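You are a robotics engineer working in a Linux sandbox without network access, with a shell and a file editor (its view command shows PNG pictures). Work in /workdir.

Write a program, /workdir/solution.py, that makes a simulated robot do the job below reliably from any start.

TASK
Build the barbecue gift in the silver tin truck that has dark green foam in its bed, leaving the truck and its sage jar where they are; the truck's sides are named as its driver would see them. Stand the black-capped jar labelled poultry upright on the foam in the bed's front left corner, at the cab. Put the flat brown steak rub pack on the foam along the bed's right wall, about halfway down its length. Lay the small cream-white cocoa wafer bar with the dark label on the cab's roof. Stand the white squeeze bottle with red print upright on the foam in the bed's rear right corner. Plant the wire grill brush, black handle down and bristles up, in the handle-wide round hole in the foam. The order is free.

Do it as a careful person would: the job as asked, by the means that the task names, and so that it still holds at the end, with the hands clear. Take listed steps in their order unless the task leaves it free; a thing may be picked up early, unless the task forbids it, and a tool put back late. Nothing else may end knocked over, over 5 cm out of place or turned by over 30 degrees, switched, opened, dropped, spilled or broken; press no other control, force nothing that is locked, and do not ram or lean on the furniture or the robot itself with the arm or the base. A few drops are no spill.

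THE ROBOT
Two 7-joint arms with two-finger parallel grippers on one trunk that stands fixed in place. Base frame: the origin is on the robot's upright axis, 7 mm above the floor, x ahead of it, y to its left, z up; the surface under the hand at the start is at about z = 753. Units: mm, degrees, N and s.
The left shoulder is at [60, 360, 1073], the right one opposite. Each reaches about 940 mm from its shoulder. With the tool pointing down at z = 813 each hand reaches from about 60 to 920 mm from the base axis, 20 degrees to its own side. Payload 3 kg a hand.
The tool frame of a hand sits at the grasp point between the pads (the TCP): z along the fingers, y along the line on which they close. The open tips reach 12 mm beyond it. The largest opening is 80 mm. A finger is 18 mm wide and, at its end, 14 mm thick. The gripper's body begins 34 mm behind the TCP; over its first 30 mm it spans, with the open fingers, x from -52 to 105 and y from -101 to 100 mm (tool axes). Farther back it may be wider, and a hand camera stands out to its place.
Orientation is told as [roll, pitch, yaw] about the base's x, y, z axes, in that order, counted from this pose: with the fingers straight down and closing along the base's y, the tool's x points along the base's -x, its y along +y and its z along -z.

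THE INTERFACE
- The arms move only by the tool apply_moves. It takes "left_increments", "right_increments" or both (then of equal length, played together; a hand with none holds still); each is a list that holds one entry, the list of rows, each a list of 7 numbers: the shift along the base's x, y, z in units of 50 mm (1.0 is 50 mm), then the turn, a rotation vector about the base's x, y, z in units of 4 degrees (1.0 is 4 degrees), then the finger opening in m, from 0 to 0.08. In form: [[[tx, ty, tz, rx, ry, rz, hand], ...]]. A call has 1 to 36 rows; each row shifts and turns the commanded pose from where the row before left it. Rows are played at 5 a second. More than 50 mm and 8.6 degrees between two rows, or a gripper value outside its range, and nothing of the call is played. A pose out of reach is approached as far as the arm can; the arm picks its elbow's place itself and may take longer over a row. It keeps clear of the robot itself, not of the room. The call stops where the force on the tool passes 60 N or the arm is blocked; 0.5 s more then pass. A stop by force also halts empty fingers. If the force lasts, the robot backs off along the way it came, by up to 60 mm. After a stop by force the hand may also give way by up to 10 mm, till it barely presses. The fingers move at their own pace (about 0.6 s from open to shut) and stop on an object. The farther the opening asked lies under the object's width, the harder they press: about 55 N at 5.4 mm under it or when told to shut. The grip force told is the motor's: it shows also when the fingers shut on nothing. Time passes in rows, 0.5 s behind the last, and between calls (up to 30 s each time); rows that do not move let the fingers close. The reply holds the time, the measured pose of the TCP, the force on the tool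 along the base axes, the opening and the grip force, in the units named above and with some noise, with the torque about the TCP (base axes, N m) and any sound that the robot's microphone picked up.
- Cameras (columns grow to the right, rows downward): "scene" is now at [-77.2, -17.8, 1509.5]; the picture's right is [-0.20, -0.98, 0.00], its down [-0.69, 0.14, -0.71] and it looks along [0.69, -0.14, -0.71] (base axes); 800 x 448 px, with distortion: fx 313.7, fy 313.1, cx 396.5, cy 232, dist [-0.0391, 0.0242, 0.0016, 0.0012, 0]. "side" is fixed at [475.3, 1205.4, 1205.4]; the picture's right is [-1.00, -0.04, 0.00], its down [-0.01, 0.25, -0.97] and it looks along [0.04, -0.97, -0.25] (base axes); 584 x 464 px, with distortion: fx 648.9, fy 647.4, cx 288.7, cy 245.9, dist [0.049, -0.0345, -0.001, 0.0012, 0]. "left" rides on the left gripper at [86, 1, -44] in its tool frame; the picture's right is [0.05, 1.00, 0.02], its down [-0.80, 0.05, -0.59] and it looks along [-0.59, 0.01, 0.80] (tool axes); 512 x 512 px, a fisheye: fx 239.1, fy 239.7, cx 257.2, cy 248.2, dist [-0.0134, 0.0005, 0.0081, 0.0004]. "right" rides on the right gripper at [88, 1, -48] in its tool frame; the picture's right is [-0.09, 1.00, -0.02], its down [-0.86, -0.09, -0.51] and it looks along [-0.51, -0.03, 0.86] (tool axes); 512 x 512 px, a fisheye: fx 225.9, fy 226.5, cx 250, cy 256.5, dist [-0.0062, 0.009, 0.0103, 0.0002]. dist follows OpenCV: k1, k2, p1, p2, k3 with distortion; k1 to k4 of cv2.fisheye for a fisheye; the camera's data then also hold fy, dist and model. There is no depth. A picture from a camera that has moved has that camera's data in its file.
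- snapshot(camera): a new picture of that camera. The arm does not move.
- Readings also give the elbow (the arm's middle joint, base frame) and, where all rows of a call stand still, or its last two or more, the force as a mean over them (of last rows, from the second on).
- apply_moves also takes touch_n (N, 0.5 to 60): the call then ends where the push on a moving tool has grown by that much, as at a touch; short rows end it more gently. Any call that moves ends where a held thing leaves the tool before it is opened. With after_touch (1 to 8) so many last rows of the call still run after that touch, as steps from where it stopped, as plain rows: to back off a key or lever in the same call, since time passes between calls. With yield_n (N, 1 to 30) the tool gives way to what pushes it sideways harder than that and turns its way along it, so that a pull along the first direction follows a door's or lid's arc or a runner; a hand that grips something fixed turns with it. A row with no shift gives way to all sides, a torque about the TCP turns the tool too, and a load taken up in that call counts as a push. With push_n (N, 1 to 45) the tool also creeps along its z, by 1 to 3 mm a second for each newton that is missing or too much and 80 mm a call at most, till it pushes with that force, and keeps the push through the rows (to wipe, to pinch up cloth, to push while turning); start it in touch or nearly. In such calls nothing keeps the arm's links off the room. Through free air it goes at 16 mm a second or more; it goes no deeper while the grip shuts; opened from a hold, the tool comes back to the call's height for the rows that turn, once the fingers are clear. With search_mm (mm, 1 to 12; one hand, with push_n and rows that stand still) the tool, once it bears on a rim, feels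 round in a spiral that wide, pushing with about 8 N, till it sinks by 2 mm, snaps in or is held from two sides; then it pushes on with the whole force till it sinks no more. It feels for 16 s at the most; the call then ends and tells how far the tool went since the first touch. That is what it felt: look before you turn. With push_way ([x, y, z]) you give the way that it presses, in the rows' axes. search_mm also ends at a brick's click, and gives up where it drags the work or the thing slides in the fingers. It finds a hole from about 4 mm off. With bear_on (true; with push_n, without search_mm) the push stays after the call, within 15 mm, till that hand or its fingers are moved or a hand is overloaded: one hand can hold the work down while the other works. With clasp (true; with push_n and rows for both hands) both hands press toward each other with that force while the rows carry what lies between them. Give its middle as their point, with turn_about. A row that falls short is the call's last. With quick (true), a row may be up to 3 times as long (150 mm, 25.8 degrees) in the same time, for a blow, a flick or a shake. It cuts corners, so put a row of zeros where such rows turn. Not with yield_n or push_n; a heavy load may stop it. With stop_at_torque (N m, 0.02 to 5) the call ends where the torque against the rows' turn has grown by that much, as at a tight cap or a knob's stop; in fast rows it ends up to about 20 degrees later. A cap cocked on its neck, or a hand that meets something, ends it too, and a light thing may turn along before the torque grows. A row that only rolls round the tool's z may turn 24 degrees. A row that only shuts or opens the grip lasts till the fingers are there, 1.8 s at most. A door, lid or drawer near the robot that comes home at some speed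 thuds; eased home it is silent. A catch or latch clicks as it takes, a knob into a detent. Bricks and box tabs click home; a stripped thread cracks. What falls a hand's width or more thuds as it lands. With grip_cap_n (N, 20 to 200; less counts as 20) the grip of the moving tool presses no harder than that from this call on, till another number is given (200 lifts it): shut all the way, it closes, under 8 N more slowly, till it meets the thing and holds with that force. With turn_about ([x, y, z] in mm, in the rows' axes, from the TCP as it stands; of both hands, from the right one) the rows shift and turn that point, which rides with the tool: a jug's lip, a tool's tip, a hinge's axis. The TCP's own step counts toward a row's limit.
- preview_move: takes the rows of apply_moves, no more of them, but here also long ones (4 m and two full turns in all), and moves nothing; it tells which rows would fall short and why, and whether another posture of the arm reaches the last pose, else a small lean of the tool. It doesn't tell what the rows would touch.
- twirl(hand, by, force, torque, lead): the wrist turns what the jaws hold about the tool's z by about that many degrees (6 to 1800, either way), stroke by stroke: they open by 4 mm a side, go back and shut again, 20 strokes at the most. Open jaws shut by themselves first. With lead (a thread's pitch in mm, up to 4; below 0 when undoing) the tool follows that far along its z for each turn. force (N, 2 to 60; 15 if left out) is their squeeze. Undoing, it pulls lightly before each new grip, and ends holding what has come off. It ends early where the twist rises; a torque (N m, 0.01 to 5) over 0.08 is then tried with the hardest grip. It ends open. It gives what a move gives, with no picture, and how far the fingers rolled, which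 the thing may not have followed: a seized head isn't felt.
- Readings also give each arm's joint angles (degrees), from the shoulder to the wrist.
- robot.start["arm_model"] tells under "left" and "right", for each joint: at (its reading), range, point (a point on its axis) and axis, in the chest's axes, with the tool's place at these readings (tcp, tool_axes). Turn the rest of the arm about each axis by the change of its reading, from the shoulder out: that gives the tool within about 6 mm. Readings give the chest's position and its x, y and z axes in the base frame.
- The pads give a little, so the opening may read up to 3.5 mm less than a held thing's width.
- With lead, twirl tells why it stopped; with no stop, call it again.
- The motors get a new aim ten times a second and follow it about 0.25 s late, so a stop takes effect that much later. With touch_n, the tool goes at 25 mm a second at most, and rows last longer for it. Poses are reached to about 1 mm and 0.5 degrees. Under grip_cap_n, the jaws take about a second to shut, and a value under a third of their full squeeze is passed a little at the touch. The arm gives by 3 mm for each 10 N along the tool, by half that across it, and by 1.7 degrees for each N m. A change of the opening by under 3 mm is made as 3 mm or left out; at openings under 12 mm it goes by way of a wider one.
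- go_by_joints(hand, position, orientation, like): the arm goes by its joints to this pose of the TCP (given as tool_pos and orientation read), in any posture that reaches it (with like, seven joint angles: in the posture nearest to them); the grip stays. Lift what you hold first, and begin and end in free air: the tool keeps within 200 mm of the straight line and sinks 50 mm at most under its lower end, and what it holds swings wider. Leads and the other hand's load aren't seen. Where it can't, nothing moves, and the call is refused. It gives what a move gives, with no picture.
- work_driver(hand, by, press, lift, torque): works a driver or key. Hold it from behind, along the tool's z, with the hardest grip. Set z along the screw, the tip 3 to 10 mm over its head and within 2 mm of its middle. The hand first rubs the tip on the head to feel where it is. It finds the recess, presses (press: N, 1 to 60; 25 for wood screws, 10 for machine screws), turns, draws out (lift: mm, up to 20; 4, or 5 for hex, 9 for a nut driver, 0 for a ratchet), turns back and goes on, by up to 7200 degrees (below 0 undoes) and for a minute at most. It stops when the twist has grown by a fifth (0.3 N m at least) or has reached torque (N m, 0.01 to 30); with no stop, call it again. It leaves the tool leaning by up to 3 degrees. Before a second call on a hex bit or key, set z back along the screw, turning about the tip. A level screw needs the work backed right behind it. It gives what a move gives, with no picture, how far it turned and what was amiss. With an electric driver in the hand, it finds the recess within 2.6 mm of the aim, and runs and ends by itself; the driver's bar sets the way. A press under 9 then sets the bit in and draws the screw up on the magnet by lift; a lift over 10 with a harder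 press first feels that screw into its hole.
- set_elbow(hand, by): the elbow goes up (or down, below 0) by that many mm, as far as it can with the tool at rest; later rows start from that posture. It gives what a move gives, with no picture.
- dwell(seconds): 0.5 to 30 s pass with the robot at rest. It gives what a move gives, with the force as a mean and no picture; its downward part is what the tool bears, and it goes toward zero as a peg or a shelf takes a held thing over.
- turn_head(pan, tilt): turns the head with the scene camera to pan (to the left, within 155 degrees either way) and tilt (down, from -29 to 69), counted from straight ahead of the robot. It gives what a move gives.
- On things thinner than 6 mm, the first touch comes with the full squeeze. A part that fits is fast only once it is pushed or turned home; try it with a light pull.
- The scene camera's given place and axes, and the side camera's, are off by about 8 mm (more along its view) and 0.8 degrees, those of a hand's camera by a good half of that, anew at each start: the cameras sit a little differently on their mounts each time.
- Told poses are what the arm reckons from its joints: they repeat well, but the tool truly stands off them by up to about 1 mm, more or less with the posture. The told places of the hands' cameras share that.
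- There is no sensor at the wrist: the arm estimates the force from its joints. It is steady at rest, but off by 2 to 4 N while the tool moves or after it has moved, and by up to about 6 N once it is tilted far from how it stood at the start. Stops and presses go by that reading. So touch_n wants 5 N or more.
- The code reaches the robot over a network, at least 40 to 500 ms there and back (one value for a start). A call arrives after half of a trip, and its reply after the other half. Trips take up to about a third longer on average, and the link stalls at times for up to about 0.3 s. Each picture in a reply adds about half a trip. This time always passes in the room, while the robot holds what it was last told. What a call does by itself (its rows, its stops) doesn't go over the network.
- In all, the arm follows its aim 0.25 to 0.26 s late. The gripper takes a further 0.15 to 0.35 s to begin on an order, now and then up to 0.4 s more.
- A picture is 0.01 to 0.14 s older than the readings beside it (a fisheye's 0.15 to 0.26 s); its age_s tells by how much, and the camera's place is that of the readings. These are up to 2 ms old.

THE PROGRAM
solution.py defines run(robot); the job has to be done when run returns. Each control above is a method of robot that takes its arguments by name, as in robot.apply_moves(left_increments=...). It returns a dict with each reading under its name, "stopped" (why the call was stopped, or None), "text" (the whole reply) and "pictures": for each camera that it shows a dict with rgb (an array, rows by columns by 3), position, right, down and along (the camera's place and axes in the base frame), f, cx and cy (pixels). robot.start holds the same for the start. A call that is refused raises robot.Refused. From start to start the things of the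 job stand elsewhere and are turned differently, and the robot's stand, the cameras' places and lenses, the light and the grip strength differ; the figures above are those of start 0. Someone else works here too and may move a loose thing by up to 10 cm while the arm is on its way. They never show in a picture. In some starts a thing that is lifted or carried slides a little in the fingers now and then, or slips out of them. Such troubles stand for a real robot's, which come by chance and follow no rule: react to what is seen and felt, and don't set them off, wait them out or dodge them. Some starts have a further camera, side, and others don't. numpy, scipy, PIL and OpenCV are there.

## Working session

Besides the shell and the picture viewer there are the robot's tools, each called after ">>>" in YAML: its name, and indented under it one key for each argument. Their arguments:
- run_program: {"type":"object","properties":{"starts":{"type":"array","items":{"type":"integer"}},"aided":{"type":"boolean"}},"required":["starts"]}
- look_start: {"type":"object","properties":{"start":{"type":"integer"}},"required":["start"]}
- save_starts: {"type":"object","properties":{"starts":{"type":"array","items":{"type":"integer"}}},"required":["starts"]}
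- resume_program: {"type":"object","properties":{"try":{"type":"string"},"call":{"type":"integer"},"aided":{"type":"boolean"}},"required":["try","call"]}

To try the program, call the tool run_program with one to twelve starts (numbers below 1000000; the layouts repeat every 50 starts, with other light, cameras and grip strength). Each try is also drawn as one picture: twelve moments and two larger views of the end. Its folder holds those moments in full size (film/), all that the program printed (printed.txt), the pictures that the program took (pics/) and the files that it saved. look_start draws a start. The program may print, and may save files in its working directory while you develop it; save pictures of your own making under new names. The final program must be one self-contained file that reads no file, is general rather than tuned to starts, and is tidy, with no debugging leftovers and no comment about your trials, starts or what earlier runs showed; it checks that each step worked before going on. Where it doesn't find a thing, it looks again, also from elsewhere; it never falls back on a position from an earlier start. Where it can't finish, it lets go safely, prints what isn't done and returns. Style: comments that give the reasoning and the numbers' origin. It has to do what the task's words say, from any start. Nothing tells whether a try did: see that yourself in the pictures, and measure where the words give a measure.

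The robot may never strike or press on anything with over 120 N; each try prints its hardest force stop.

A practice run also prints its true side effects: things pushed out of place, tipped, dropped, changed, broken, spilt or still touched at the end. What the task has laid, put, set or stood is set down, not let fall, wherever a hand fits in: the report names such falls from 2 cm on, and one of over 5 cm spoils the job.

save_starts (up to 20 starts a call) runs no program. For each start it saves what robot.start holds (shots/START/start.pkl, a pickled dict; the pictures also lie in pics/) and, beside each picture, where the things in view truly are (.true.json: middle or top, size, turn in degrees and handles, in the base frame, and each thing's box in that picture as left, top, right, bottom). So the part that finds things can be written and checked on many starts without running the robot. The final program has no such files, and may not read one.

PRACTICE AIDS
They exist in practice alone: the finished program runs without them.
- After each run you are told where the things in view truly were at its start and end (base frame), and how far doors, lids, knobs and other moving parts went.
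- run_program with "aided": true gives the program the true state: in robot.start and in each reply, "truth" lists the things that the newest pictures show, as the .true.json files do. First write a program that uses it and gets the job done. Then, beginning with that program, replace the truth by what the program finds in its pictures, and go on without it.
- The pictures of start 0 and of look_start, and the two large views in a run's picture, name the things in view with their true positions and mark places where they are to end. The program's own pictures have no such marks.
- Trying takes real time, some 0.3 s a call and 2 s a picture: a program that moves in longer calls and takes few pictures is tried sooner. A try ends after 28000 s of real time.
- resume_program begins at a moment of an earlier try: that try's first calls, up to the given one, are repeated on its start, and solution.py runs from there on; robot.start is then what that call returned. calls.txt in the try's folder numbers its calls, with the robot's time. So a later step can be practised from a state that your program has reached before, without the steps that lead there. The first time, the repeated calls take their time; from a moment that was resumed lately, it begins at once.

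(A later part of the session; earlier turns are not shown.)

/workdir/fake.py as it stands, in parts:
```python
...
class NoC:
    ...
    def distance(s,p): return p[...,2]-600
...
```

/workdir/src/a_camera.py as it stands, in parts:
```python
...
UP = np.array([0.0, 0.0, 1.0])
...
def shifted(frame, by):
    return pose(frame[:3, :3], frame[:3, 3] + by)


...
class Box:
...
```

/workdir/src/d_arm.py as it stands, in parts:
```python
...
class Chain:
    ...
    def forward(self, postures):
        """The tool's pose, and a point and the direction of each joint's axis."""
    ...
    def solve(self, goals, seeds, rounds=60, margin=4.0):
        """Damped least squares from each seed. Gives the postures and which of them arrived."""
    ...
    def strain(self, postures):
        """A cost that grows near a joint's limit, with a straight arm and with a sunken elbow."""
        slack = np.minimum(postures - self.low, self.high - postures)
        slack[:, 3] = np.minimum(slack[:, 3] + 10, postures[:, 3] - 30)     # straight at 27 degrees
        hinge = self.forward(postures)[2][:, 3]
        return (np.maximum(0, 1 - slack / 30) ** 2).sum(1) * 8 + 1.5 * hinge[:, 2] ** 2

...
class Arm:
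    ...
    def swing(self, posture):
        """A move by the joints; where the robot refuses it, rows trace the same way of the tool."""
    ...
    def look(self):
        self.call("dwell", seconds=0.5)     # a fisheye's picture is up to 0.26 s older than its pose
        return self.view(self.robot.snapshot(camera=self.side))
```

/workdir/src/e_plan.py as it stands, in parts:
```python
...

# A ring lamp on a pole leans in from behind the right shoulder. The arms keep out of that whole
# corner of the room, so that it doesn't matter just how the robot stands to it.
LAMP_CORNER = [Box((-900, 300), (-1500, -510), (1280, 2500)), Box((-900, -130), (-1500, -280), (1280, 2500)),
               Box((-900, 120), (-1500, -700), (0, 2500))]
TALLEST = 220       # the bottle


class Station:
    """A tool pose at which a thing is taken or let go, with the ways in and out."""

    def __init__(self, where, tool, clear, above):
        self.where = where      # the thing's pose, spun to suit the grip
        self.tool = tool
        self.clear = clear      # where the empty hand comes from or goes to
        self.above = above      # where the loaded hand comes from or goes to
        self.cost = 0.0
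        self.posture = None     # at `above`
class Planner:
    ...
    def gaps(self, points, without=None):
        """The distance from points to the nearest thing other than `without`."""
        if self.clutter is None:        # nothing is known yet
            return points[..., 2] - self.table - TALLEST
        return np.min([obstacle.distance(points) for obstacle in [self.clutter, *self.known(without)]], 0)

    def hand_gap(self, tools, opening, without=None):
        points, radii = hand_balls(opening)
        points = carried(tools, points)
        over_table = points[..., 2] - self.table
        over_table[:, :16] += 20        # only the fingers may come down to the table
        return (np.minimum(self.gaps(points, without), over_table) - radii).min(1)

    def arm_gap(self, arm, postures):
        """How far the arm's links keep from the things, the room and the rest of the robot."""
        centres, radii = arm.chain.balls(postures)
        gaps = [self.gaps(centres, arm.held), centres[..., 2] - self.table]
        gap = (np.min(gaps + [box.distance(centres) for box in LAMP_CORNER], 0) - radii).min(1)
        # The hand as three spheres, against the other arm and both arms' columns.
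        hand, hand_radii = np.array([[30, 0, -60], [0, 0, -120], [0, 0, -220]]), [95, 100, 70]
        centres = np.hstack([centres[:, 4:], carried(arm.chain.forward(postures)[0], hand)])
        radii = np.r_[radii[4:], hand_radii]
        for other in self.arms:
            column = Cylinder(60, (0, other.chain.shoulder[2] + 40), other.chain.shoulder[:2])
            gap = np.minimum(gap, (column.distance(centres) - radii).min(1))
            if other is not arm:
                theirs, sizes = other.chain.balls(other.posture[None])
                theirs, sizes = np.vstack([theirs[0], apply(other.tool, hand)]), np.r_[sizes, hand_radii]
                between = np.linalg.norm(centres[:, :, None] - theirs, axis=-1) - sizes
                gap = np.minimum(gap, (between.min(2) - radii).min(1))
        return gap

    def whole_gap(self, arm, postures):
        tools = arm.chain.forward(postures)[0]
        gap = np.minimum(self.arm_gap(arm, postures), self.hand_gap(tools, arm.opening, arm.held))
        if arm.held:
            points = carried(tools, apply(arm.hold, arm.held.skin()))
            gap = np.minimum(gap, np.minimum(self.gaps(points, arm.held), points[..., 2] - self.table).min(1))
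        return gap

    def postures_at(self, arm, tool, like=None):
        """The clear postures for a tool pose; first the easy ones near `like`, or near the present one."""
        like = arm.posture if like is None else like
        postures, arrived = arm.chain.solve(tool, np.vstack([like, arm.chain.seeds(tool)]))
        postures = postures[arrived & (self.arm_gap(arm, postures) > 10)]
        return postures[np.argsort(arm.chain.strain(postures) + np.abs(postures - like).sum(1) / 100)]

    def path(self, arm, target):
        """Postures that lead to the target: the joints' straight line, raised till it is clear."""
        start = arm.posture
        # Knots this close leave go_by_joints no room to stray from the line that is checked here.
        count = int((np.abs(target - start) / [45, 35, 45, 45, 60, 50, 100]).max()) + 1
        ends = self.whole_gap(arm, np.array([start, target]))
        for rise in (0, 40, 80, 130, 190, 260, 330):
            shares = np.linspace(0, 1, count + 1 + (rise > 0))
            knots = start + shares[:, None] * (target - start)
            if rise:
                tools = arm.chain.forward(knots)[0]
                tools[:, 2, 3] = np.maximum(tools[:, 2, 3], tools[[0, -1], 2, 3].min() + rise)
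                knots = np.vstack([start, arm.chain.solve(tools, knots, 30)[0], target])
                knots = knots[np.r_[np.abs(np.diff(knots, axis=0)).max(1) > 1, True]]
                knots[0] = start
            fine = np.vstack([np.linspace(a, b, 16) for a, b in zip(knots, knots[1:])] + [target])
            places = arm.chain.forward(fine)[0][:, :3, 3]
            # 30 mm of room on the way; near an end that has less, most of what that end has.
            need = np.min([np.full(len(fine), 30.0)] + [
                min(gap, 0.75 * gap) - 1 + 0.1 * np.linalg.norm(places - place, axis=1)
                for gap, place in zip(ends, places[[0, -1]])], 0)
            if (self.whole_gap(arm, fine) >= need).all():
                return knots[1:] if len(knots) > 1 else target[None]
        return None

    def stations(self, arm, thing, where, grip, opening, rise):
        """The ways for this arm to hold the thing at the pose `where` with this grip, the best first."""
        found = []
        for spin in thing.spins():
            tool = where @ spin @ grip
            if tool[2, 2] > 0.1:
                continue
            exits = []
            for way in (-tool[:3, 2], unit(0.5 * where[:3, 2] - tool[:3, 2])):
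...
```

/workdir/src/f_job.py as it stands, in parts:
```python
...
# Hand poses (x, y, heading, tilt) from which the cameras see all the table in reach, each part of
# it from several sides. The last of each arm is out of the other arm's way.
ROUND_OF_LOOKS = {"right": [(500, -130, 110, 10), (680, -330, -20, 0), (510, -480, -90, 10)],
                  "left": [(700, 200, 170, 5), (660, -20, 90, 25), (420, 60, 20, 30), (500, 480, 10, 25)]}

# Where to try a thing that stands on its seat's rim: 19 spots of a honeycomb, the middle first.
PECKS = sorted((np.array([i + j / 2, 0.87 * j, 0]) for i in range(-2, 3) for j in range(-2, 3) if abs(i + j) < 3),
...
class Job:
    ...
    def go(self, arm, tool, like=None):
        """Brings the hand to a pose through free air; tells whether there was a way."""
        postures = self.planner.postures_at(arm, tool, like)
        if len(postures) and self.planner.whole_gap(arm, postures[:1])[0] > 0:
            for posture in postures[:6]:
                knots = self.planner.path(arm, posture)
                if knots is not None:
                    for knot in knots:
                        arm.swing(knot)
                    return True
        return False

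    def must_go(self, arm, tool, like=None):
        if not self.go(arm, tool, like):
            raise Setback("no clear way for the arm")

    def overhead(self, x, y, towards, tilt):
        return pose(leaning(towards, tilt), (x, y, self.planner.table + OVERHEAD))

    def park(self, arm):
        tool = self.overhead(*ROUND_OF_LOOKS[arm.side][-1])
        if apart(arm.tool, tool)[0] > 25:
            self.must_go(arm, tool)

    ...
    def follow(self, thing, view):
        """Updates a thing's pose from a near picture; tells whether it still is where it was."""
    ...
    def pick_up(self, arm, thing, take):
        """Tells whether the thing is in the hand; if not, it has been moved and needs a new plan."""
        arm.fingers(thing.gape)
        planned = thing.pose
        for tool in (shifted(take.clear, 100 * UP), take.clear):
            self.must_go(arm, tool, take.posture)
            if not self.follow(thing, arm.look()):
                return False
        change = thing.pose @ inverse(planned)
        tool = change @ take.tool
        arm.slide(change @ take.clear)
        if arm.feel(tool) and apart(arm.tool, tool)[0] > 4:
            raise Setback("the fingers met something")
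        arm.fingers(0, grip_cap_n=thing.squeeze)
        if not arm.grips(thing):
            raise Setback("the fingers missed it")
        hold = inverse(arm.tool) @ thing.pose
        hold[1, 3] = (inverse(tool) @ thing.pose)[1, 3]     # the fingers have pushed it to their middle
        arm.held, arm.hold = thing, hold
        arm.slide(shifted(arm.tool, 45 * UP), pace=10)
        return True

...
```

View /workdir/v/a.png

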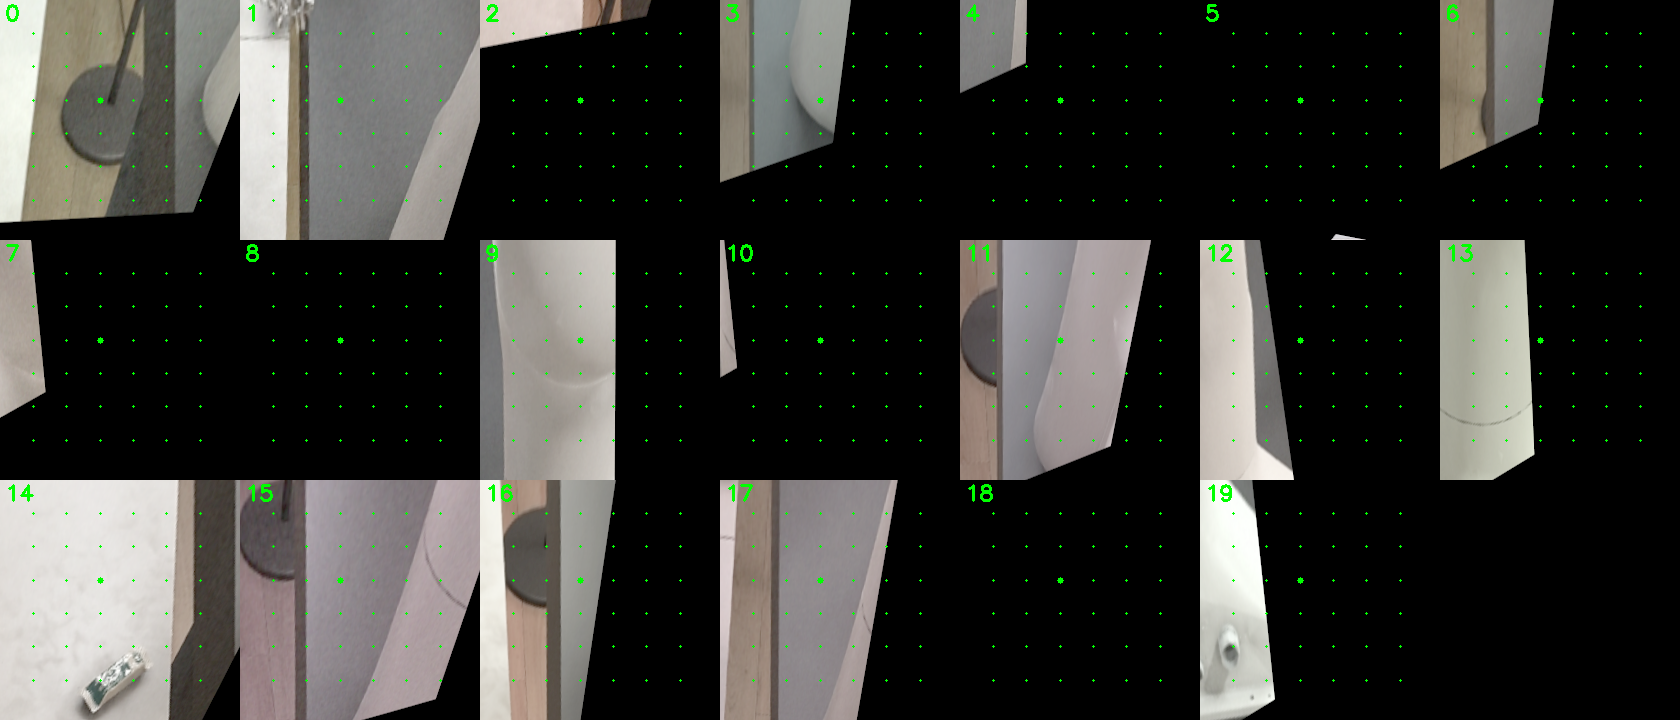

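```bash
cd /workdir && python3 - <<'EOF'
s=open('src/e_plan.py').read()
a=s.index('# A ring lamp'); b=s.index('TALLEST =')
s=s[:a]+s[b:]
s=s.replace('''TALLEST = 220       # the bottle
''','''TALLEST = 220       # the bottle


def lamp_gap(points):
    """The distance to the corner of the room behind the right shoulder, where a ring lamp stands.

    The ring leans towards the table. The arms stay before a plane of that slant, and away from the
    pole, with some 150 mm to spare for how the robot stands.
    """
    ring = (points - [-190, -390, 1405]) @ [0.44, 0.58, -0.68]
    return np.minimum(ring, Box((-900, 130), (-1500, -720), (0, 2500)).distance(points))
''')
s=s.replace('''        gaps = [self.gaps(centres, arm.held), centres[..., 2] - self.table]
        gap = (np.min(gaps + [box.distance(centres) for box in LAMP_CORNER], 0) - radii).min(1)
''','''        gaps = self.gaps(centres, arm.held), centres[..., 2] - self.table, lamp_gap(centres)
        gap = (np.min(gaps, 0) - radii).min(1)
''')
a=s.index('    def path('); b=s.index('    def stations(')
s=s[:a]+'''    def paths(self, arm, start, target):
        """Ways between two postures: the joints' straight line, then raised ones, then detours."""
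        yield [start, target]
        line = np.linspace(start, target, int((np.abs(target - start) / STRIDE).max()) + 3)
        tools = arm.chain.forward(line)[0]
        for level in tools[[0, -1], 2, 3].min() + np.array([40, 80, 130, 190, 260, 330]):
            tools[:, 2, 3] = np.maximum(tools[:, 2, 3], level)
            raised = arm.chain.solve(tools, line, 30)[0]
            yield [start, *raised, target]
            if level > self.table + TALLEST + 110:
                break
        bends = np.random.default_rng(0).normal(size=(80, 7)) * np.linspace(0.15, 0.6, 80)[:, None] * STRIDE
        for via in np.clip((raised[0] + raised[-1]) / 2 + bends, arm.chain.low + 8, arm.chain.high - 8):
            yield [start, raised[0], via, raised[-1], target]

    def path(self, arm, target):
        """Postures that lead clear of everything to the target, or None."""
        ends = self.whole_gap(arm, np.array([arm.posture, target]))
        for corners in self.paths(arm, arm.posture, target):
            knots = corners[:1]
            for corner in corners[1:]:
                strides = (np.abs(corner - knots[-1]) / STRIDE).max()
                if strides > 0.002:
                    knots += list(np.linspace(knots[-1], corner, int(strides) + 2)[1:])
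            fine = np.vstack([np.linspace(a, b, 16) for a, b in zip(knots, knots[1:])] + [target])
            places = arm.chain.forward(fine)[0][:, :3, 3]
            # 30 mm of room on the way; near an end that has less, most of what that end has.
            need = np.min([np.full(len(fine), 30.0)] + [
                min(gap, 0.75 * gap) - 1 + 0.1 * np.linalg.norm(places - place, axis=1)
                for gap, place in zip(ends, places[[0, -1]])], 0)
            if (self.whole_gap(arm, fine) >= need).all():
                return knots[1:]
        return None

'''+s[b:]
s=s.replace('''TALLEST = 220       # the bottle
''','''TALLEST = 220       # the bottle
# The most that each joint turns in one move: little enough for go_by_joints to stay on a straight line.
STRIDE = np.array([45, 35, 45, 45, 60, 50, 100])
''',1)
# the link spheres are generous already
s=s.replace("gap = np.minimum(self.arm_gap(arm, postures), self.hand_gap(tools, arm.opening, arm.held))",
 "# The links' spheres have 20 mm of room in them already.\n        gap = np.minimum(self.arm_gap(arm, postures) + 20, self.hand_gap(tools, arm.opening, arm.held))")
open('src/e_plan.py','w').write(s)
s=open('src/f_job.py').read()
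s=s.replace(''' The last of each arm is out of the other arm's way.
''','\n').replace('''(500, 480, 10, 25)]}
''','''(500, 480, 10, 25)]}
OUT_OF_THE_WAY = {"right": (480, -740, -100, 10), "left": ROUND_OF_LOOKS["left"][-1]}
''').replace("self.overhead(*ROUND_OF_LOOKS[arm.side][-1])","self.overhead(*OUT_OF_THE_WAY[arm.side])")
s=s.replace('''        for tool in (shifted(take.clear, 100 * UP), take.clear):
            self.must_go(arm, tool, take.posture)
            if not self.follow(thing, arm.look()):
                return False
''','''        if self.go(arm, shifted(take.clear, 100 * UP), take.posture) and not self.follow(thing, arm.look()):
            return False
        self.must_go(arm, take.clear, take.posture)
        if not self.follow(thing, arm.look()):
            return False
''')
open('src/f_job.py','w').write(s)
s=open('src/e_plan.py').read()
a=s.index('    def postures_at('); b=s.index('    def paths(')
s=s[:a]+'''    def postures_at(self, arm, tool, like=None):
        """The clear postures for a tool pose, the easiest to get to first; or only the one near `like`."""
        seeds = np.vstack([arm.posture, arm.chain.seeds(tool)]) if like is None else [like]
        postures, arrived = arm.chain.solve(tool, seeds)
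        postures = postures[arrived & (self.whole_gap(arm, postures) > 0) & (self.arm_gap(arm, postures) > 5)]
        return postures[np.argsort(arm.chain.strain(postures) + np.abs(postures - arm.posture).sum(1) / 150)]

'''+s[b:]
open('src/e_plan.py','w').write(s)
s=open('src/f_job.py').read()
a=s.index('        postures = self.planner.postures_at(arm, tool, like)'); b=s.index('    def must_go')
s=s[:a]+'''        for posture in self.planner.postures_at(arm, tool, like)[:5]:
            knots = self.planner.path(arm, posture)
            if knots is not None:
                for knot in knots:
                    arm.swing(knot)
                return True
        return False

'''+s[b:]
open('src/f_job.py','w').write(s)
EOF
cat > fk.sh <<'EOF'
(OMP_NUM_THREADS=1 python3 ${1:-fake.py} 0 9 > v/f0.txt 2>&1 &  OMP_NUM_THREADS=1 python3 ${1:-fake.py} 10 19 > v/f1.txt 2>&1; wait); cat v/f0.txt v/f1.txt | uniq
EOF
sh fk.sh
```

```text
0 3 bar:l 0.1/2.9 pack:l 0.0/2.0 jar:l 0.0/0.5 bottle:l 0.0/0.1 brush:l 0.0/0.2 153 8s
1 3 bar:l 0.0/2.2 pack:l 0.0/0.0 jar:l 0.0/0.0 bottle:l 0.0/0.0 brush:l 0.0/0.2 144 5s
2 3 bar:l 0.0/2.6 pack:l 0.0/0.0 jar:l 0.0/0.7 bottle:l 0.0/0.0 brush:l 0.0/0.2 142 5s
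3 3 bar:l 0.7/2.4 pack:l 0.0/0.1 jar:l 0.0/0.0 bottle:l 0.0/0.0 brush:l 0.1/0.2 147 5s
4 3 bar:l 0.2/2.2 pack:r* 0.6/0.0 pack:l 0.0/0.0 jar:l 0.0/0.0 bottle:l 0.0/0.0 brush:l 0.1/0.2 161 8s
5 3 bar:l 0.0/2.3 pack:l 0.8/0.1 jar:l 0.0/0.5 bottle:l 0.0/0.0 brush:l 0.0/0.2 142 6s
6 3 bar:l 0.1/2.7 pack:l 0.0/0.4 jar:l 0.0/0.3 bottle:l 0.0/0.0 brush:l 0.0/0.2 152 7s
steak rub pack: no clear way for the arm; trying again
FAIL still held
7 3 bar:l 0.0/2.2 pack:l 0.0/0.0 pack:l 0.0/0.0 62 8s
8 3 bar:l 0.0/2.3 pack:l 0.0/0.0 jar:l 0.0/0.0 bottle:l 0.0/0.0 brush:l 0.1/0.2 143 4s
9 3 bar:l 0.2/2.6 pack:l 0.0/0.1 jar:l 0.0/0.6 bottle:l 0.0/0.0 brush:l 0.1/0.2 151 6s
10 3 bar:l 0.0/2.4 pack:l 2.7/0.0 jar:l 0.0/0.0 bottle:l 0.0/0.0 brush:l 0.1/0.2 155 5s
11 3 bar:l 0.0/2.6 pack:l 0.8/1.2 jar:l 0.0/0.8 bottle:l 0.0/0.0 brush:l 0.1/0.2 152 6s
12 3 bar:l 1.5/2.4 pack:l 0.0/0.1 jar:l 0.0/0.0 bottle:l 0.0/0.0 brush:l 0.1/0.2 153 5s
13 3 bar:l 0.0/2.4 pack:l 0.0/0.0 jar:l 0.0/0.1 bottle:l 0.0/0.0 brush:l 0.0/0.2 145 5s
14 3 bar:l 0.2/2.6 pack:l 0.0/0.0 jar:l 0.0/0.7 bottle:l 0.0/0.0 brush:l 0.0/0.2 141 5s
15 3 bar:l 0.0/2.3 pack:l 0.0/0.6 jar:l 0.0/0.5 bottle:l 0.0/0.0 brush:l 0.2/0.2 156 7s
16 3 bar:l 0.6/2.6 pack:l 0.0/0.0 jar:l 0.0/0.0 bottle:l 0.0/0.0 brush:l 0.0/0.2 135 4s
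17 3 bar:l 0.0/2.4 pack:l 0.0/0.0 jar:l 0.0/0.0 bottle:l 0.0/0.0 brush:l 0.1/0.2 144 5s
cocoa wafer bar: no grip reaches it; trying again
18 3 pack:l 1.2/0.3 jar:l 0.0/0.6 bottle:l 0.2/0.0 brush:l 0.0/0.2 126 15s
19 3 bar:l 0.3/2.6 pack:l 2.4/0.0 jar:l 0.0/0.0 bottle:l 0.0/0.0 brush:l 0.2/0.2 150 5s
```

```bash
cd /workdir && ls && wc -l src/*.py dev*.py x_*.py fake.py
```

```text
aided.py
base.py
build.py
cam.py
data.py
dev.py
dev_truth.py
fake.py
fk.sh
labels.py
mont.py
pics
runs
shots
show.py
solution.py
src
start0
summ.py
t1.py
t10.py
t11.py
t2.py
t3.py
t4.py
t5.py
t6.py
t7.py
t8.py
t9.py
v
x_labels.py
  290 src/a_camera.py
  205 src/b_things.py
  228 src/c_sight.py
  208 src/d_arm.py
  186 src/e_plan.py
  306 src/f_job.py
   81 dev.py
   19 dev_truth.py
    3 x_labels.py
   48 fake.py
 1574 total
```

```bash
cd /workdir && cat src/a_camera.py src/b_things.py
```

```text
import functools
import itertools

import cv2
import numpy as np
from scipy import ndimage, optimize
from scipy.spatial.transform import Rotation

UP = np.array([0.0, 0.0, 1.0])
TOOL_DOWN = np.diag([-1.0, 1.0, -1.0])      # the tool's axes at orientation [0, 0, 0]


# ----------------------------------------------------------------------------------------------
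# Poses (4 x 4 matrices) and solids; mm and degrees throughout
# ----------------------------------------------------------------------------------------------

def turn(axis, angle):
    return Rotation.from_euler(axis, angle, degrees=True).as_matrix()


def pose(axes=np.eye(3), place=(0, 0, 0)):
    result = np.eye(4)
    result[:3, :3], result[:3, 3] = axes, place
    return result


def nudge(six):
    """The pose made of a shift and a rotation vector."""
    return pose(Rotation.from_rotvec(six[3:], degrees=True).as_matrix(), six[:3])


def shifted(frame, by):
    return pose(frame[:3, :3], frame[:3, 3] + by)


def apply(frame, points):
    return np.asarray(points, float) @ frame[:3, :3].T + frame[:3, 3]


def inverse(frame):
    return pose(frame[:3, :3].T, -frame[:3, :3].T @ frame[:3, 3])


def unit(vectors):
    return vectors / (np.linalg.norm(vectors, axis=-1, keepdims=True) + 1e-12)


def heading(vector):
    return np.degrees(np.arctan2(vector[1], vector[0]))


def angle_between(a, b):
    return np.degrees(np.arccos(np.clip(unit(a) @ unit(b), -1, 1)))


def apart(a, b):
    """The distance and the angle between two poses."""
    turned = Rotation.from_matrix(a[:3, :3].T @ b[:3, :3]).magnitude()
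    return np.linalg.norm(a[:3, 3] - b[:3, 3]), np.degrees(turned)


def lattice(xs, ys, zs):
    return np.array(list(itertools.product(xs, ys, zs)), float)


def loop(points):
    """The segments of a closed line."""
    return np.stack([points, np.roll(points, -1, 0)], 1)


def leaning(towards, tilt):
    """Tool axes with the fingers tilted from straight down towards a heading.

    The camera is put on the upper side, where it is clear of the work and looks down on it.
    """
    return turn("z", towards) @ turn("y", -tilt) @ turn("z", 180) @ TOOL_DOWN


class Box:
    def __init__(self, xs, ys, zs):
        self.low, self.high = np.array([xs, ys, zs], float).T
        self.corners = lattice(xs, ys, zs)

    def distance(self, points):
        over = np.maximum(self.low - points, points - self.high)
        return np.linalg.norm(np.maximum(over, 0), axis=-1) + np.minimum(over.max(-1), 0)

    def span(self, eye, rays):
        """Where rays enter and leave it, in multiples of their length; a miss leaves before it enters."""
        a, b = (self.low - eye) / (rays + 1e-12), (self.high - eye) / (rays + 1e-12)
        return np.minimum(a, b).max(-1), np.maximum(a, b).min(-1)

    def skin(self, pitch=14):
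        points = lattice(*[np.linspace(a, b, int((b - a) / pitch) + 2) for a, b in zip(self.low, self.high)])
        return points[self.distance(points) > -0.1]


class Cylinder:
    def __init__(self, radius, zs, at=(0, 0)):
        self.radius, self.zs, self.at = radius, zs, np.array(at, float)
        self.corners = np.vstack([self.ring(z, 48) for z in zs])

    def ring(self, z, count):
        angles = np.linspace(0, 2 * np.pi, count, endpoint=False)
        return np.c_[self.at + self.radius * np.c_[np.cos(angles), np.sin(angles)], np.full(count, z)]

    def distance(self, points):
        out = np.linalg.norm(points[..., :2] - self.at, axis=-1) - self.radius
        over = np.maximum(self.zs[0] - points[..., 2], points[..., 2] - self.zs[1])
        return np.hypot(np.maximum(out, 0), np.maximum(over, 0)) + np.minimum(np.maximum(out, over), 0)

    def span(self, eye, rays):
        offset, flat = eye[:2] - self.at, (rays[..., :2] ** 2).sum(-1) + 1e-12
        middle = -(rays[..., :2] @ offset) / flat
        square = middle ** 2 - (offset @ offset - self.radius ** 2) / flat
        half = np.sign(square) * np.sqrt(np.abs(square))
        a, b = ((z - eye[2]) / (rays[..., 2] + 1e-12) for z in self.zs)
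        return np.maximum(middle - half, np.minimum(a, b)), np.minimum(middle + half, np.maximum(a, b))

    def skin(self, pitch=14):
        heights = np.linspace(*self.zs, int(np.ptp(self.zs) / pitch) + 2)
        return np.vstack([self.ring(z, int(6.3 * self.radius / pitch) + 3) for z in heights])


def hidden(solids, eye, points):
    """Which points have over 2 mm of a solid between them and the eye."""
    rays = points - eye
    result = np.zeros(points.shape[:-1], bool)
    for solid in solids:
        near, far = solid.span(eye, rays)
        result |= (np.minimum(far, 1) - np.maximum(near, 0)) * np.linalg.norm(rays, axis=-1) > 2
    return result


# ----------------------------------------------------------------------------------------------
# Cameras
# ----------------------------------------------------------------------------------------------

def sample(image, pixels, how=cv2.INTER_LINEAR):
    """The image's values at a two-dimensional array of pixels; zero outside."""
    return cv2.remap(image, pixels.astype(np.float32), None, how)


class View:
    """A picture of a hand's fisheye camera, with the tool's pose when it was taken."""

    def __init__(self, picture, tool, opening, mount):
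        self.rgb, self.tool, self.opening, self.mount = picture["rgb"], tool, opening, mount
        axes = Rotation.from_matrix(np.array([picture[k] for k in ("right", "down", "along")]).T)
        self.told = pose(axes.as_matrix(), picture["position"])
        self.focal = np.array([picture["f"], picture["fy"]])
        self.centre = np.array([picture["cx"], picture["cy"]])
        self.angles = np.linspace(0, 1.5, 400)
        self.radii = self.angles * np.polyval([*picture["dist"][::-1], 1], self.angles ** 2)

    @property
    def camera(self):
        return self.told @ self.mount.error

    @property
    def eye(self):
        return self.camera[:3, 3]

    def project(self, points):
        local = apply(inverse(self.camera), points)
        off_axis = np.hypot(local[..., 0], local[..., 1]) + 1e-9
        radius = np.interp(np.arctan2(off_axis, local[..., 2]), self.angles, self.radii)
        return local[..., :2] * (radius / off_axis)[..., None] * self.focal + self.centre

    def local_rays(self, pixels):
        flat = (np.asarray(pixels, float) - self.centre) / self.focal
        angle = np.interp(np.linalg.norm(flat, axis=-1), self.radii, self.angles)[..., None]
        return np.concatenate([unit(flat) * np.sin(angle), np.cos(angle)], -1)

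    def open_sight(self):
        """1 where a pixel shows the room; 0 outside the lens's circle and on the hand itself."""
        height, width = self.rgb.shape[:2]
        pixels = np.stack(np.meshgrid(np.arange(0.5, width, 2), np.arange(0.5, height, 2)), -1)
        camera = inverse(self.tool) @ self.camera
        hand = [Box((-20, 20), (-110, 110), (-110, -33))]
        for side in (-1, 1):
            for ys, zs in (((-1.5, 15.5), (-11, 13)), ((6, 22), (-17, -7)), ((8, 28), (-36, -15))):
                hand.append(Box((-11, 11), sorted(side * (self.opening / 2 + y) for y in ys), zs))
        own = hidden(hand, camera[:3, 3], apply(camera, 300 * self.local_rays(pixels)))
        radius = np.linalg.norm(pixels - self.centre, axis=-1)
        circle = np.percentile(radius[cv2.blur(self.rgb, (5, 5))[::2, ::2, 1] > 40], 99.7)
        return cv2.resize((~own & (radius < circle - 6)).astype(np.float32), (width, height))

    def white(self):
        """The table's colour: it fills most of the brighter part of every picture."""
        pixels = cv2.blur(self.rgb, (3, 3))[self.open_sight > 0.5][::7].astype(np.float32)
        light = pixels[pixels.sum(1) >= np.percentile(pixels.sum(1), 45)]
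        unclipped = light[light.max(1) < 248]
        return np.median(unclipped if len(unclipped) > 300 else light, 0)

    def shades(self):
        """The picture for finding edges. The root evens out the contrast of dark and light ones."""
        return np.sqrt(cv2.GaussianBlur(self.rgb / self.white, (0, 0), 0.7) + 0.03)

    def kinds(self):
        """Masks of the kinds of surface that tell the things apart.

        Brightness counts against the table nearby and hue as log ratios against its white, so that
        neither the light nor a camera's cast matters. The table's hue stays within about 0.15.
        """
        colour = cv2.GaussianBlur(self.rgb / self.white, (0, 0), 1.0)
        grey = colour.mean(2)
        nearby = cv2.morphologyEx(cv2.blur(grey, (7, 7)), cv2.MORPH_CLOSE, np.ones((81, 81)))
        light = grey / np.clip(cv2.blur(nearby, (31, 31)), 0.7, None)
        red, green, blue = np.moveaxis(np.log(colour + 0.05), 2, 0)
        warm, yellow = red - green, green - blue
        tint = np.hypot(warm, yellow)
        grain = cv2.blur(np.abs(grey - cv2.GaussianBlur(grey, (0, 0), 2.5)), (7, 7))
        masks = {
            "table": (light > 0.62) & (tint < 0.2),
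            "dark": (light < 0.48) & (tint < 0.3),
            "tin": (light < 0.8) & (tint < 0.2),
            "teal": (light < 0.66) & (warm < -0.17) & (np.abs(yellow) < 0.22),
            # By degrees, since the pack's gloss pales its brown when it is seen at a slant.
            "brown": np.clip((warm + yellow - 0.05) / 0.12, 0, 1) * (
                (light < 0.85) & (tint < 0.55) & (np.minimum(warm, yellow) > 0.3 * np.maximum(warm, yellow))),
            "wiry": (grain > 0.025) & (tint < 0.2),
            "gaudy": tint > 0.3,
        }
        return {name: mask * self.open_sight for name, mask in masks.items()}

    def edge_ways(self):
        """For each of 8 directions, where a sharp edge across it lies within 2 pixels."""
        grey = cv2.GaussianBlur(self.shades.mean(2), (0, 0), 1.0)
        dx, dy = cv2.Sobel(grey, -1, 1, 0) / 8, cv2.Sobel(grey, -1, 0, 1) / 8
        slope, way = np.hypot(dx, dy), np.arctan2(dy, dx)
        sharp = (slope > 0.005) & (slope > 1.25 * cv2.blur(slope, (9, 9)))      # shadows are soft
        return np.array([cv2.dilate((sharp & (np.abs(np.cos(way - k * np.pi / 8)) > 0.96)).astype(np.uint8),
                                    np.ones((3, 3))) for k in range(8)])

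    def features(self):
        grey = (255 * (cv2.cvtColor(self.rgb, cv2.COLOR_RGB2GRAY) / 255) ** 0.7).astype(np.uint8)
        keys, descriptors = cv2.SIFT_create(contrastThreshold=0.015).detectAndCompute(grey, None)
        # OpenCV's SIFT doubles the picture first, which shifts its points by a quarter pixel.
        return self.local_rays(np.array([key.pt for key in keys]) - 0.25), descriptors


class Mount:
    """How a hand's camera truly sits, as a correction to its told pose."""
    error = np.eye(4)


def calibrate(views):
    """Finds the mounts' errors: those under which the rays to one spot from two pictures meet."""
    pairs = []
    for (i, a), (j, b) in itertools.combinations(enumerate(views), 2):
        if np.linalg.norm(a.eye - b.eye) > 30:
            pairs += [(i, j, a.features[0][best.queryIdx], b.features[0][best.trainIdx])
                      for best, second in cv2.BFMatcher().knnMatch(a.features[1], b.features[1], k=2)
                      if best.distance < 0.8 * second.distance]
    first, second, ray_a, ray_b = (np.array(column) for column in zip(*pairs))
    told = np.array([view.told for view in views])
    mounts = list(dict.fromkeys(view.mount for view in views))
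    owner = [mounts.index(view.mount) for view in views]

    def misses(unknowns):
        sixes = unknowns.reshape(-1, 6)
        cameras = told @ np.array([nudge(six) for six in sixes[owner] + sixes[len(mounts):]])
        a = np.einsum("nij,nj->ni", cameras[first, :3, :3], ray_a)
        b = np.einsum("nij,nj->ni", cameras[second, :3, :3], ray_b)
        base = cameras[second, :3, 3] - cameras[first, :3, 3]
        normal = np.cross(a, b)
        size = (normal ** 2).sum(1) + 1e-12
        far = np.array([(np.cross(base, ray) * normal).sum(1) / size for ray in (b, a)])
        slant = np.hypot(*[np.linalg.norm(np.cross(base, ray), axis=1) for ray in (a, b)])
        return (base * normal).sum(1) / slant * views[0].focal[0], far.min(0) > 110

    # A mount is off by some 5 mm (more along its view) and half a degree, a told pose by a tenth of that.
    spread = np.r_[np.tile([5, 5, 9, 0.5, 0.5, 0.5], len(mounts)),
                   np.tile([0.4, 0.4, 0.4, 0.05, 0.05, 0.05], len(views))]
    unknowns = np.zeros(len(spread))
    for gate in (12, 4, 2, 1.2):        # pixels
        miss, beyond_hand = misses(unknowns)
        keep = beyond_hand & (np.abs(miss) < gate)
        unknowns = optimize.least_squares(
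            lambda x: np.r_[np.arctan(misses(x)[0][keep] * 2 / gate) * gate / 2, 0.5 * x / spread],
            unknowns, x_scale=spread, max_nfev=6).x
    for mount, six in zip(mounts, unknowns.reshape(-1, 6)):
        mount.error = nudge(six)
from a_camera import *
# ----------------------------------------------------------------------------------------------
# The things. Each has its own frame: z up as it is to stand, the origin in the middle of its foot.
# All sizes are measured on the things themselves.
# ----------------------------------------------------------------------------------------------

FOAM, RIM, ROOF = 48, 66, 121       # the truck's levels over the table


def grips(height, tilts, short=0.0):
    """Tool poses in a thing's frame: closing along its y, `short` before its axis."""
    return [pose(leaning(0, tilt), (-short, 0, height)) for tilt in tilts]


def lying(half_thickness):
    """The pose of a thing that lies on its +x side."""
    return pose(turn("y", 90), (0, 0, half_thickness))


def rectangle(xs, ys, z):
    return loop(lattice(xs, ys, [z])[[0, 1, 3, 2]])


def dotted(segments, pitch=2.5):
    """Pairs of a point and a direction along segments."""
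    dots = []
    for start, end in np.asarray(segments, float):
        count = max(1, round(np.linalg.norm(end - start) / pitch))
        dots += [(start + (k + 0.5) / count * (end - start), unit(end - start)) for k in range(count)]
    return np.array(dots)


class Thing:
    name = ""
    solids = []             # its shape, for keeping clear of it
    outlined = 1            # so many of the solids have the very outline that pictures show
    lines = None            # sharp lines to go by where the outline is faint
    is_round = False
    is_dark = True          # darker than the table, so its outline is known to be light outside
    middle = (0, 0, 0)
    rests = [pose()]        # the ways in which it may rest on the table, the usual one first
    marks = {}              # kind of surface (its main one first): points where it shows
    around = None           # points just outside it
    least_merit = 0.35      # about midway between what it earns in pictures and what other things do
    width = 0               # between the fingers
    play = 14               # how much wider they open to let go
    squeeze = 200           # the grip's cap, in N
    grips = []              # the best first
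    goal = pose()           # in the truck's frame ...
    recess = 0              # ... so deep under the foam's top

    def __init__(self, where=None):
        self.pose = where
        self.placed = False

    @property
    def place(self):
        return apply(self.pose, self.middle)

    @property
    def gape(self):
        """The opening with which the fingers come for it."""
        return min(80, self.width + 36)

    def has_heading(self, where):
        return not self.is_round or where[2, 2] < 0.9

    def distance(self, points):
        local = apply(inverse(self.pose), points)
        return np.min([solid.distance(local) for solid in self.solids], 0)

    def hides(self, eye, points):
        return hidden(self.solids[:self.outlined], *(apply(inverse(self.pose), p) for p in (eye, points)))

    def skin(self):
        return np.vstack([solid.skin() for solid in self.solids])

    def spins(self):
        """The turns about its own z that make no difference to a grip."""
        return [pose(turn("z", angle)) for angle in range(0, 360, 15 if self.is_round else 180)]

    def edges(self, eye):
        """Points on the edges that a picture from the eye shows, each with the edge's direction."""
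        if self.lines is None:
            return self.outline(eye)
        dots = dotted(self.lines)
        return dots[~hidden(self.solids, eye, dots[:, 0] + 2 * UP)]

    def outline(self, eye):
        solids = self.solids[:self.outlined]
        parts = []
        for solid in solids:
            ahead = unit(solid.corners.mean(0) - eye)
            across = unit(np.cross(ahead, np.eye(3)[np.abs(ahead).argmin()]))
            flat = (solid.corners - eye) @ np.array([across, np.cross(ahead, across), ahead]).T
            hull = cv2.convexHull((1000 * flat[:, :2] / flat[:, 2:]).astype(np.float32), returnPoints=False)
            dots = dotted(loop(solid.corners[hull[:, 0]]))
            parts.append(dots[~hidden([s for s in solids if s is not solid], eye, dots[:, 0])])
        return np.vstack(parts)


class Truck(Thing):
    """The origin is under the round hole; x points to the cab and y to the driver's left."""
    name = "truck"
    solids = [Box((-112, 172), (-109, 57), (0, FOAM - 1)),                              # fenders and foam
              Box((61, 113), (-82, 30), (0, ROOF)), Box((113, 165), (-80, 28), (0, 85)),        # cab, hood
              Box((-108, 61), (-90, -82), (0, 62)), Box((-108, 61), (-95, -90), (0, RIM)),      # right wall
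              Box((-109, -107), (-82, 30), (0, 64)),                                    # tailgate
              Box((-108, 61), (29, 43), (0, 64)), Box((-108, 36), (24, 48), (0, 79)),   # left wall, tufts
              Cylinder(22, (FOAM, 147), (-83, 2))]                                      # the sage jar
    outlined = len(solids)
    lines = np.vstack([
        rectangle((61.3, 112.8), (-82, 30.6), ROOF - 0.6),
        [[(-104, y, z), (56, y, z)] for y, z in ((-82.1, 61.6), (-95.4, RIM))],         # the flared right rim
        [[(40, y, z), (58, y, z)] for y, z in ((29.2, 62.5), (42.7, RIM))],             # the left one
        [[(-108.2, -78, 64), (-108.2, 20, 64)]],                                        # the tailgate
        rectangle((-17.2, 23.1), (-48.1, -40), FOAM), [[(-26.2, 0, FOAM), (-26.2, 16, FOAM)]],  # slots
        loop(Cylinder(12.4, (0, 0)).ring(FOAM - 0.4, 40))])                             # the round hole
    is_dark = False
    middle = (0, -26, FOAM)
    marks = {"dark": np.vstack([lattice((-95, -50, 0, 50), (-70, -40, -10), [56]), [[-83, 2, 136]] * 3]),
             "tin": np.vstack([lattice((72, 102), (-70, -26, 18), [112]), lattice([140], (-50, 0), [56])])}
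    around = np.vstack([lattice([-130], (-70, -26, 18), [56]), lattice((-90, -20, 50), [-115], [56]),
                        lattice((-90, -30), [-80], [112]), lattice([87], (-105, 55), [112])])
    least_merit = 0.45


class Bar(Thing):
    name = "cocoa wafer bar"
    solids = [Box((-30, 30), (-12, 12), (2, 11)), Box((-42.5, 42.5), (-14, 14), (6, 7))]
    outlined = 2
    lines = np.vstack([                                                                 # the label and its emblem
        loop(np.array([(-13, -10, 12), (28, -10, 12), (36, -11, 7.5), (36, 11, 7.5), (28, 10, 12), (-9, 10, 12)])),
        loop(np.array([(-33, -8, 9), (-21, -7, 12), (-21, 7, 12), (-33, 8, 9)]))])
    is_dark = False
    middle = (0, 0, 6)
    marks = {"teal": np.vstack([lattice((-26, -6, 12, 31), (-5, 5), [11]), lattice((-6, 31), [0], [11])])}
    around = np.vstack([lattice((-26, 0, 30), (-19, 19), [11]), lattice((-43, 45), (-5, 5), [9])])
    least_merit = 0.5
    width = 28
    play = 10
    squeeze = 20
    grips = grips(16.5, (15, 25, 35))
    goal = pose(turn("z", -90), (88, -28, ROOF))


class Pack(Thing):
    name = "steak rub pack"
    solids = [Box((-6, 6), (-20, 20), (0, 85)), Box((-1.5, 1.5), (-20, 20), (80, 96))]
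    outlined = 2
    middle = (0, 0, 48)
    rests = [pose(), lying(6)]
    marks = {"brown": np.vstack([lattice([0], (-14, 0, 14), (44, 60, 76, 88)), lattice([0], (-17, 17), [20])])}
    around = np.vstack([lattice((-18, 18), (-12, 12), [76]), lattice([0], (-29, 29), (20, 76)),
                        lattice([0], (-10, 10), (-10, 112))])
    width = 40
    squeeze = 20
    grips = grips(77, (25, 32, 40, 15)) + grips(72, (75, 85), 10)
    goal = pose(turn("z", -90), (-12, -72, FOAM))       # 4 mm from the wall, which would catch it if it tipped


class Jar(Thing):
    name = "poultry jar"
    solids = [Cylinder(22, (79, 98)), Cylinder(21, (1, 74))]
    outlined = 2
    is_round = True
    middle = (0, 0, 50)
    rests = [pose(), lying(21.5)]
    marks = {"dark": np.vstack([Cylinder(15, (0, 0)).ring(88, 8), [[0, 0, 88], [0, 0, 12]]])}
    around = np.vstack([Cylinder(32, (0, 0)).ring(88, 8), Cylinder(34, (0, 0)).ring(44, 4), [[0, 0, 120]]])
    width = 44
    grips = grips(88, (20, 30)) + grips(96, (20, 30, 40)) + grips(89, (70, 80))
    goal = pose(place=(37.5, 1.8, 43))
    recess = 5


class Bottle(Thing):
    name = "squeeze bottle"
    solids = [Cylinder(26.5, (2, 153)), Cylinder(19, (158, 180)), Cylinder(4.5, (180, 216))]
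    outlined = 3
    is_round = True
    is_dark = False
    middle = (0, 0, 80)
    rests = [pose(), lying(26.5)]
    least_merit = 0.48
    width = 53
    squeeze = 30
    grips = grips(140, (63, 68, 75, 85), 2)
    goal = pose(place=(-77.8, -51.5, 45))
    recess = 3


class Brush(Thing):
    name = "grill brush"
    solids = [Cylinder(12.7, (0, 160)), Box((-3, 3), (-28, 28), (160, 260)), Box((-12, 12), (-80, 80), (260, 350))]
    is_round = True
    middle = (0, 0, 80)
    rests = [lying(13)]
    marks = {"dark": lattice([0], (-5, 5), np.linspace(8, 152, 7)), "wiry": lattice([0], (-10, 10), (305, 325))}
    around = np.vstack([lattice([0], (-22, 22), (20, 80, 140)), lattice([0], (-7, 7), (-12, 176))])
    least_merit = 0.45
    width = 26
    grips = grips(149, (73, 78), 3.5)
    goal = pose(place=(0, 0, 17))
    recess = 31
```

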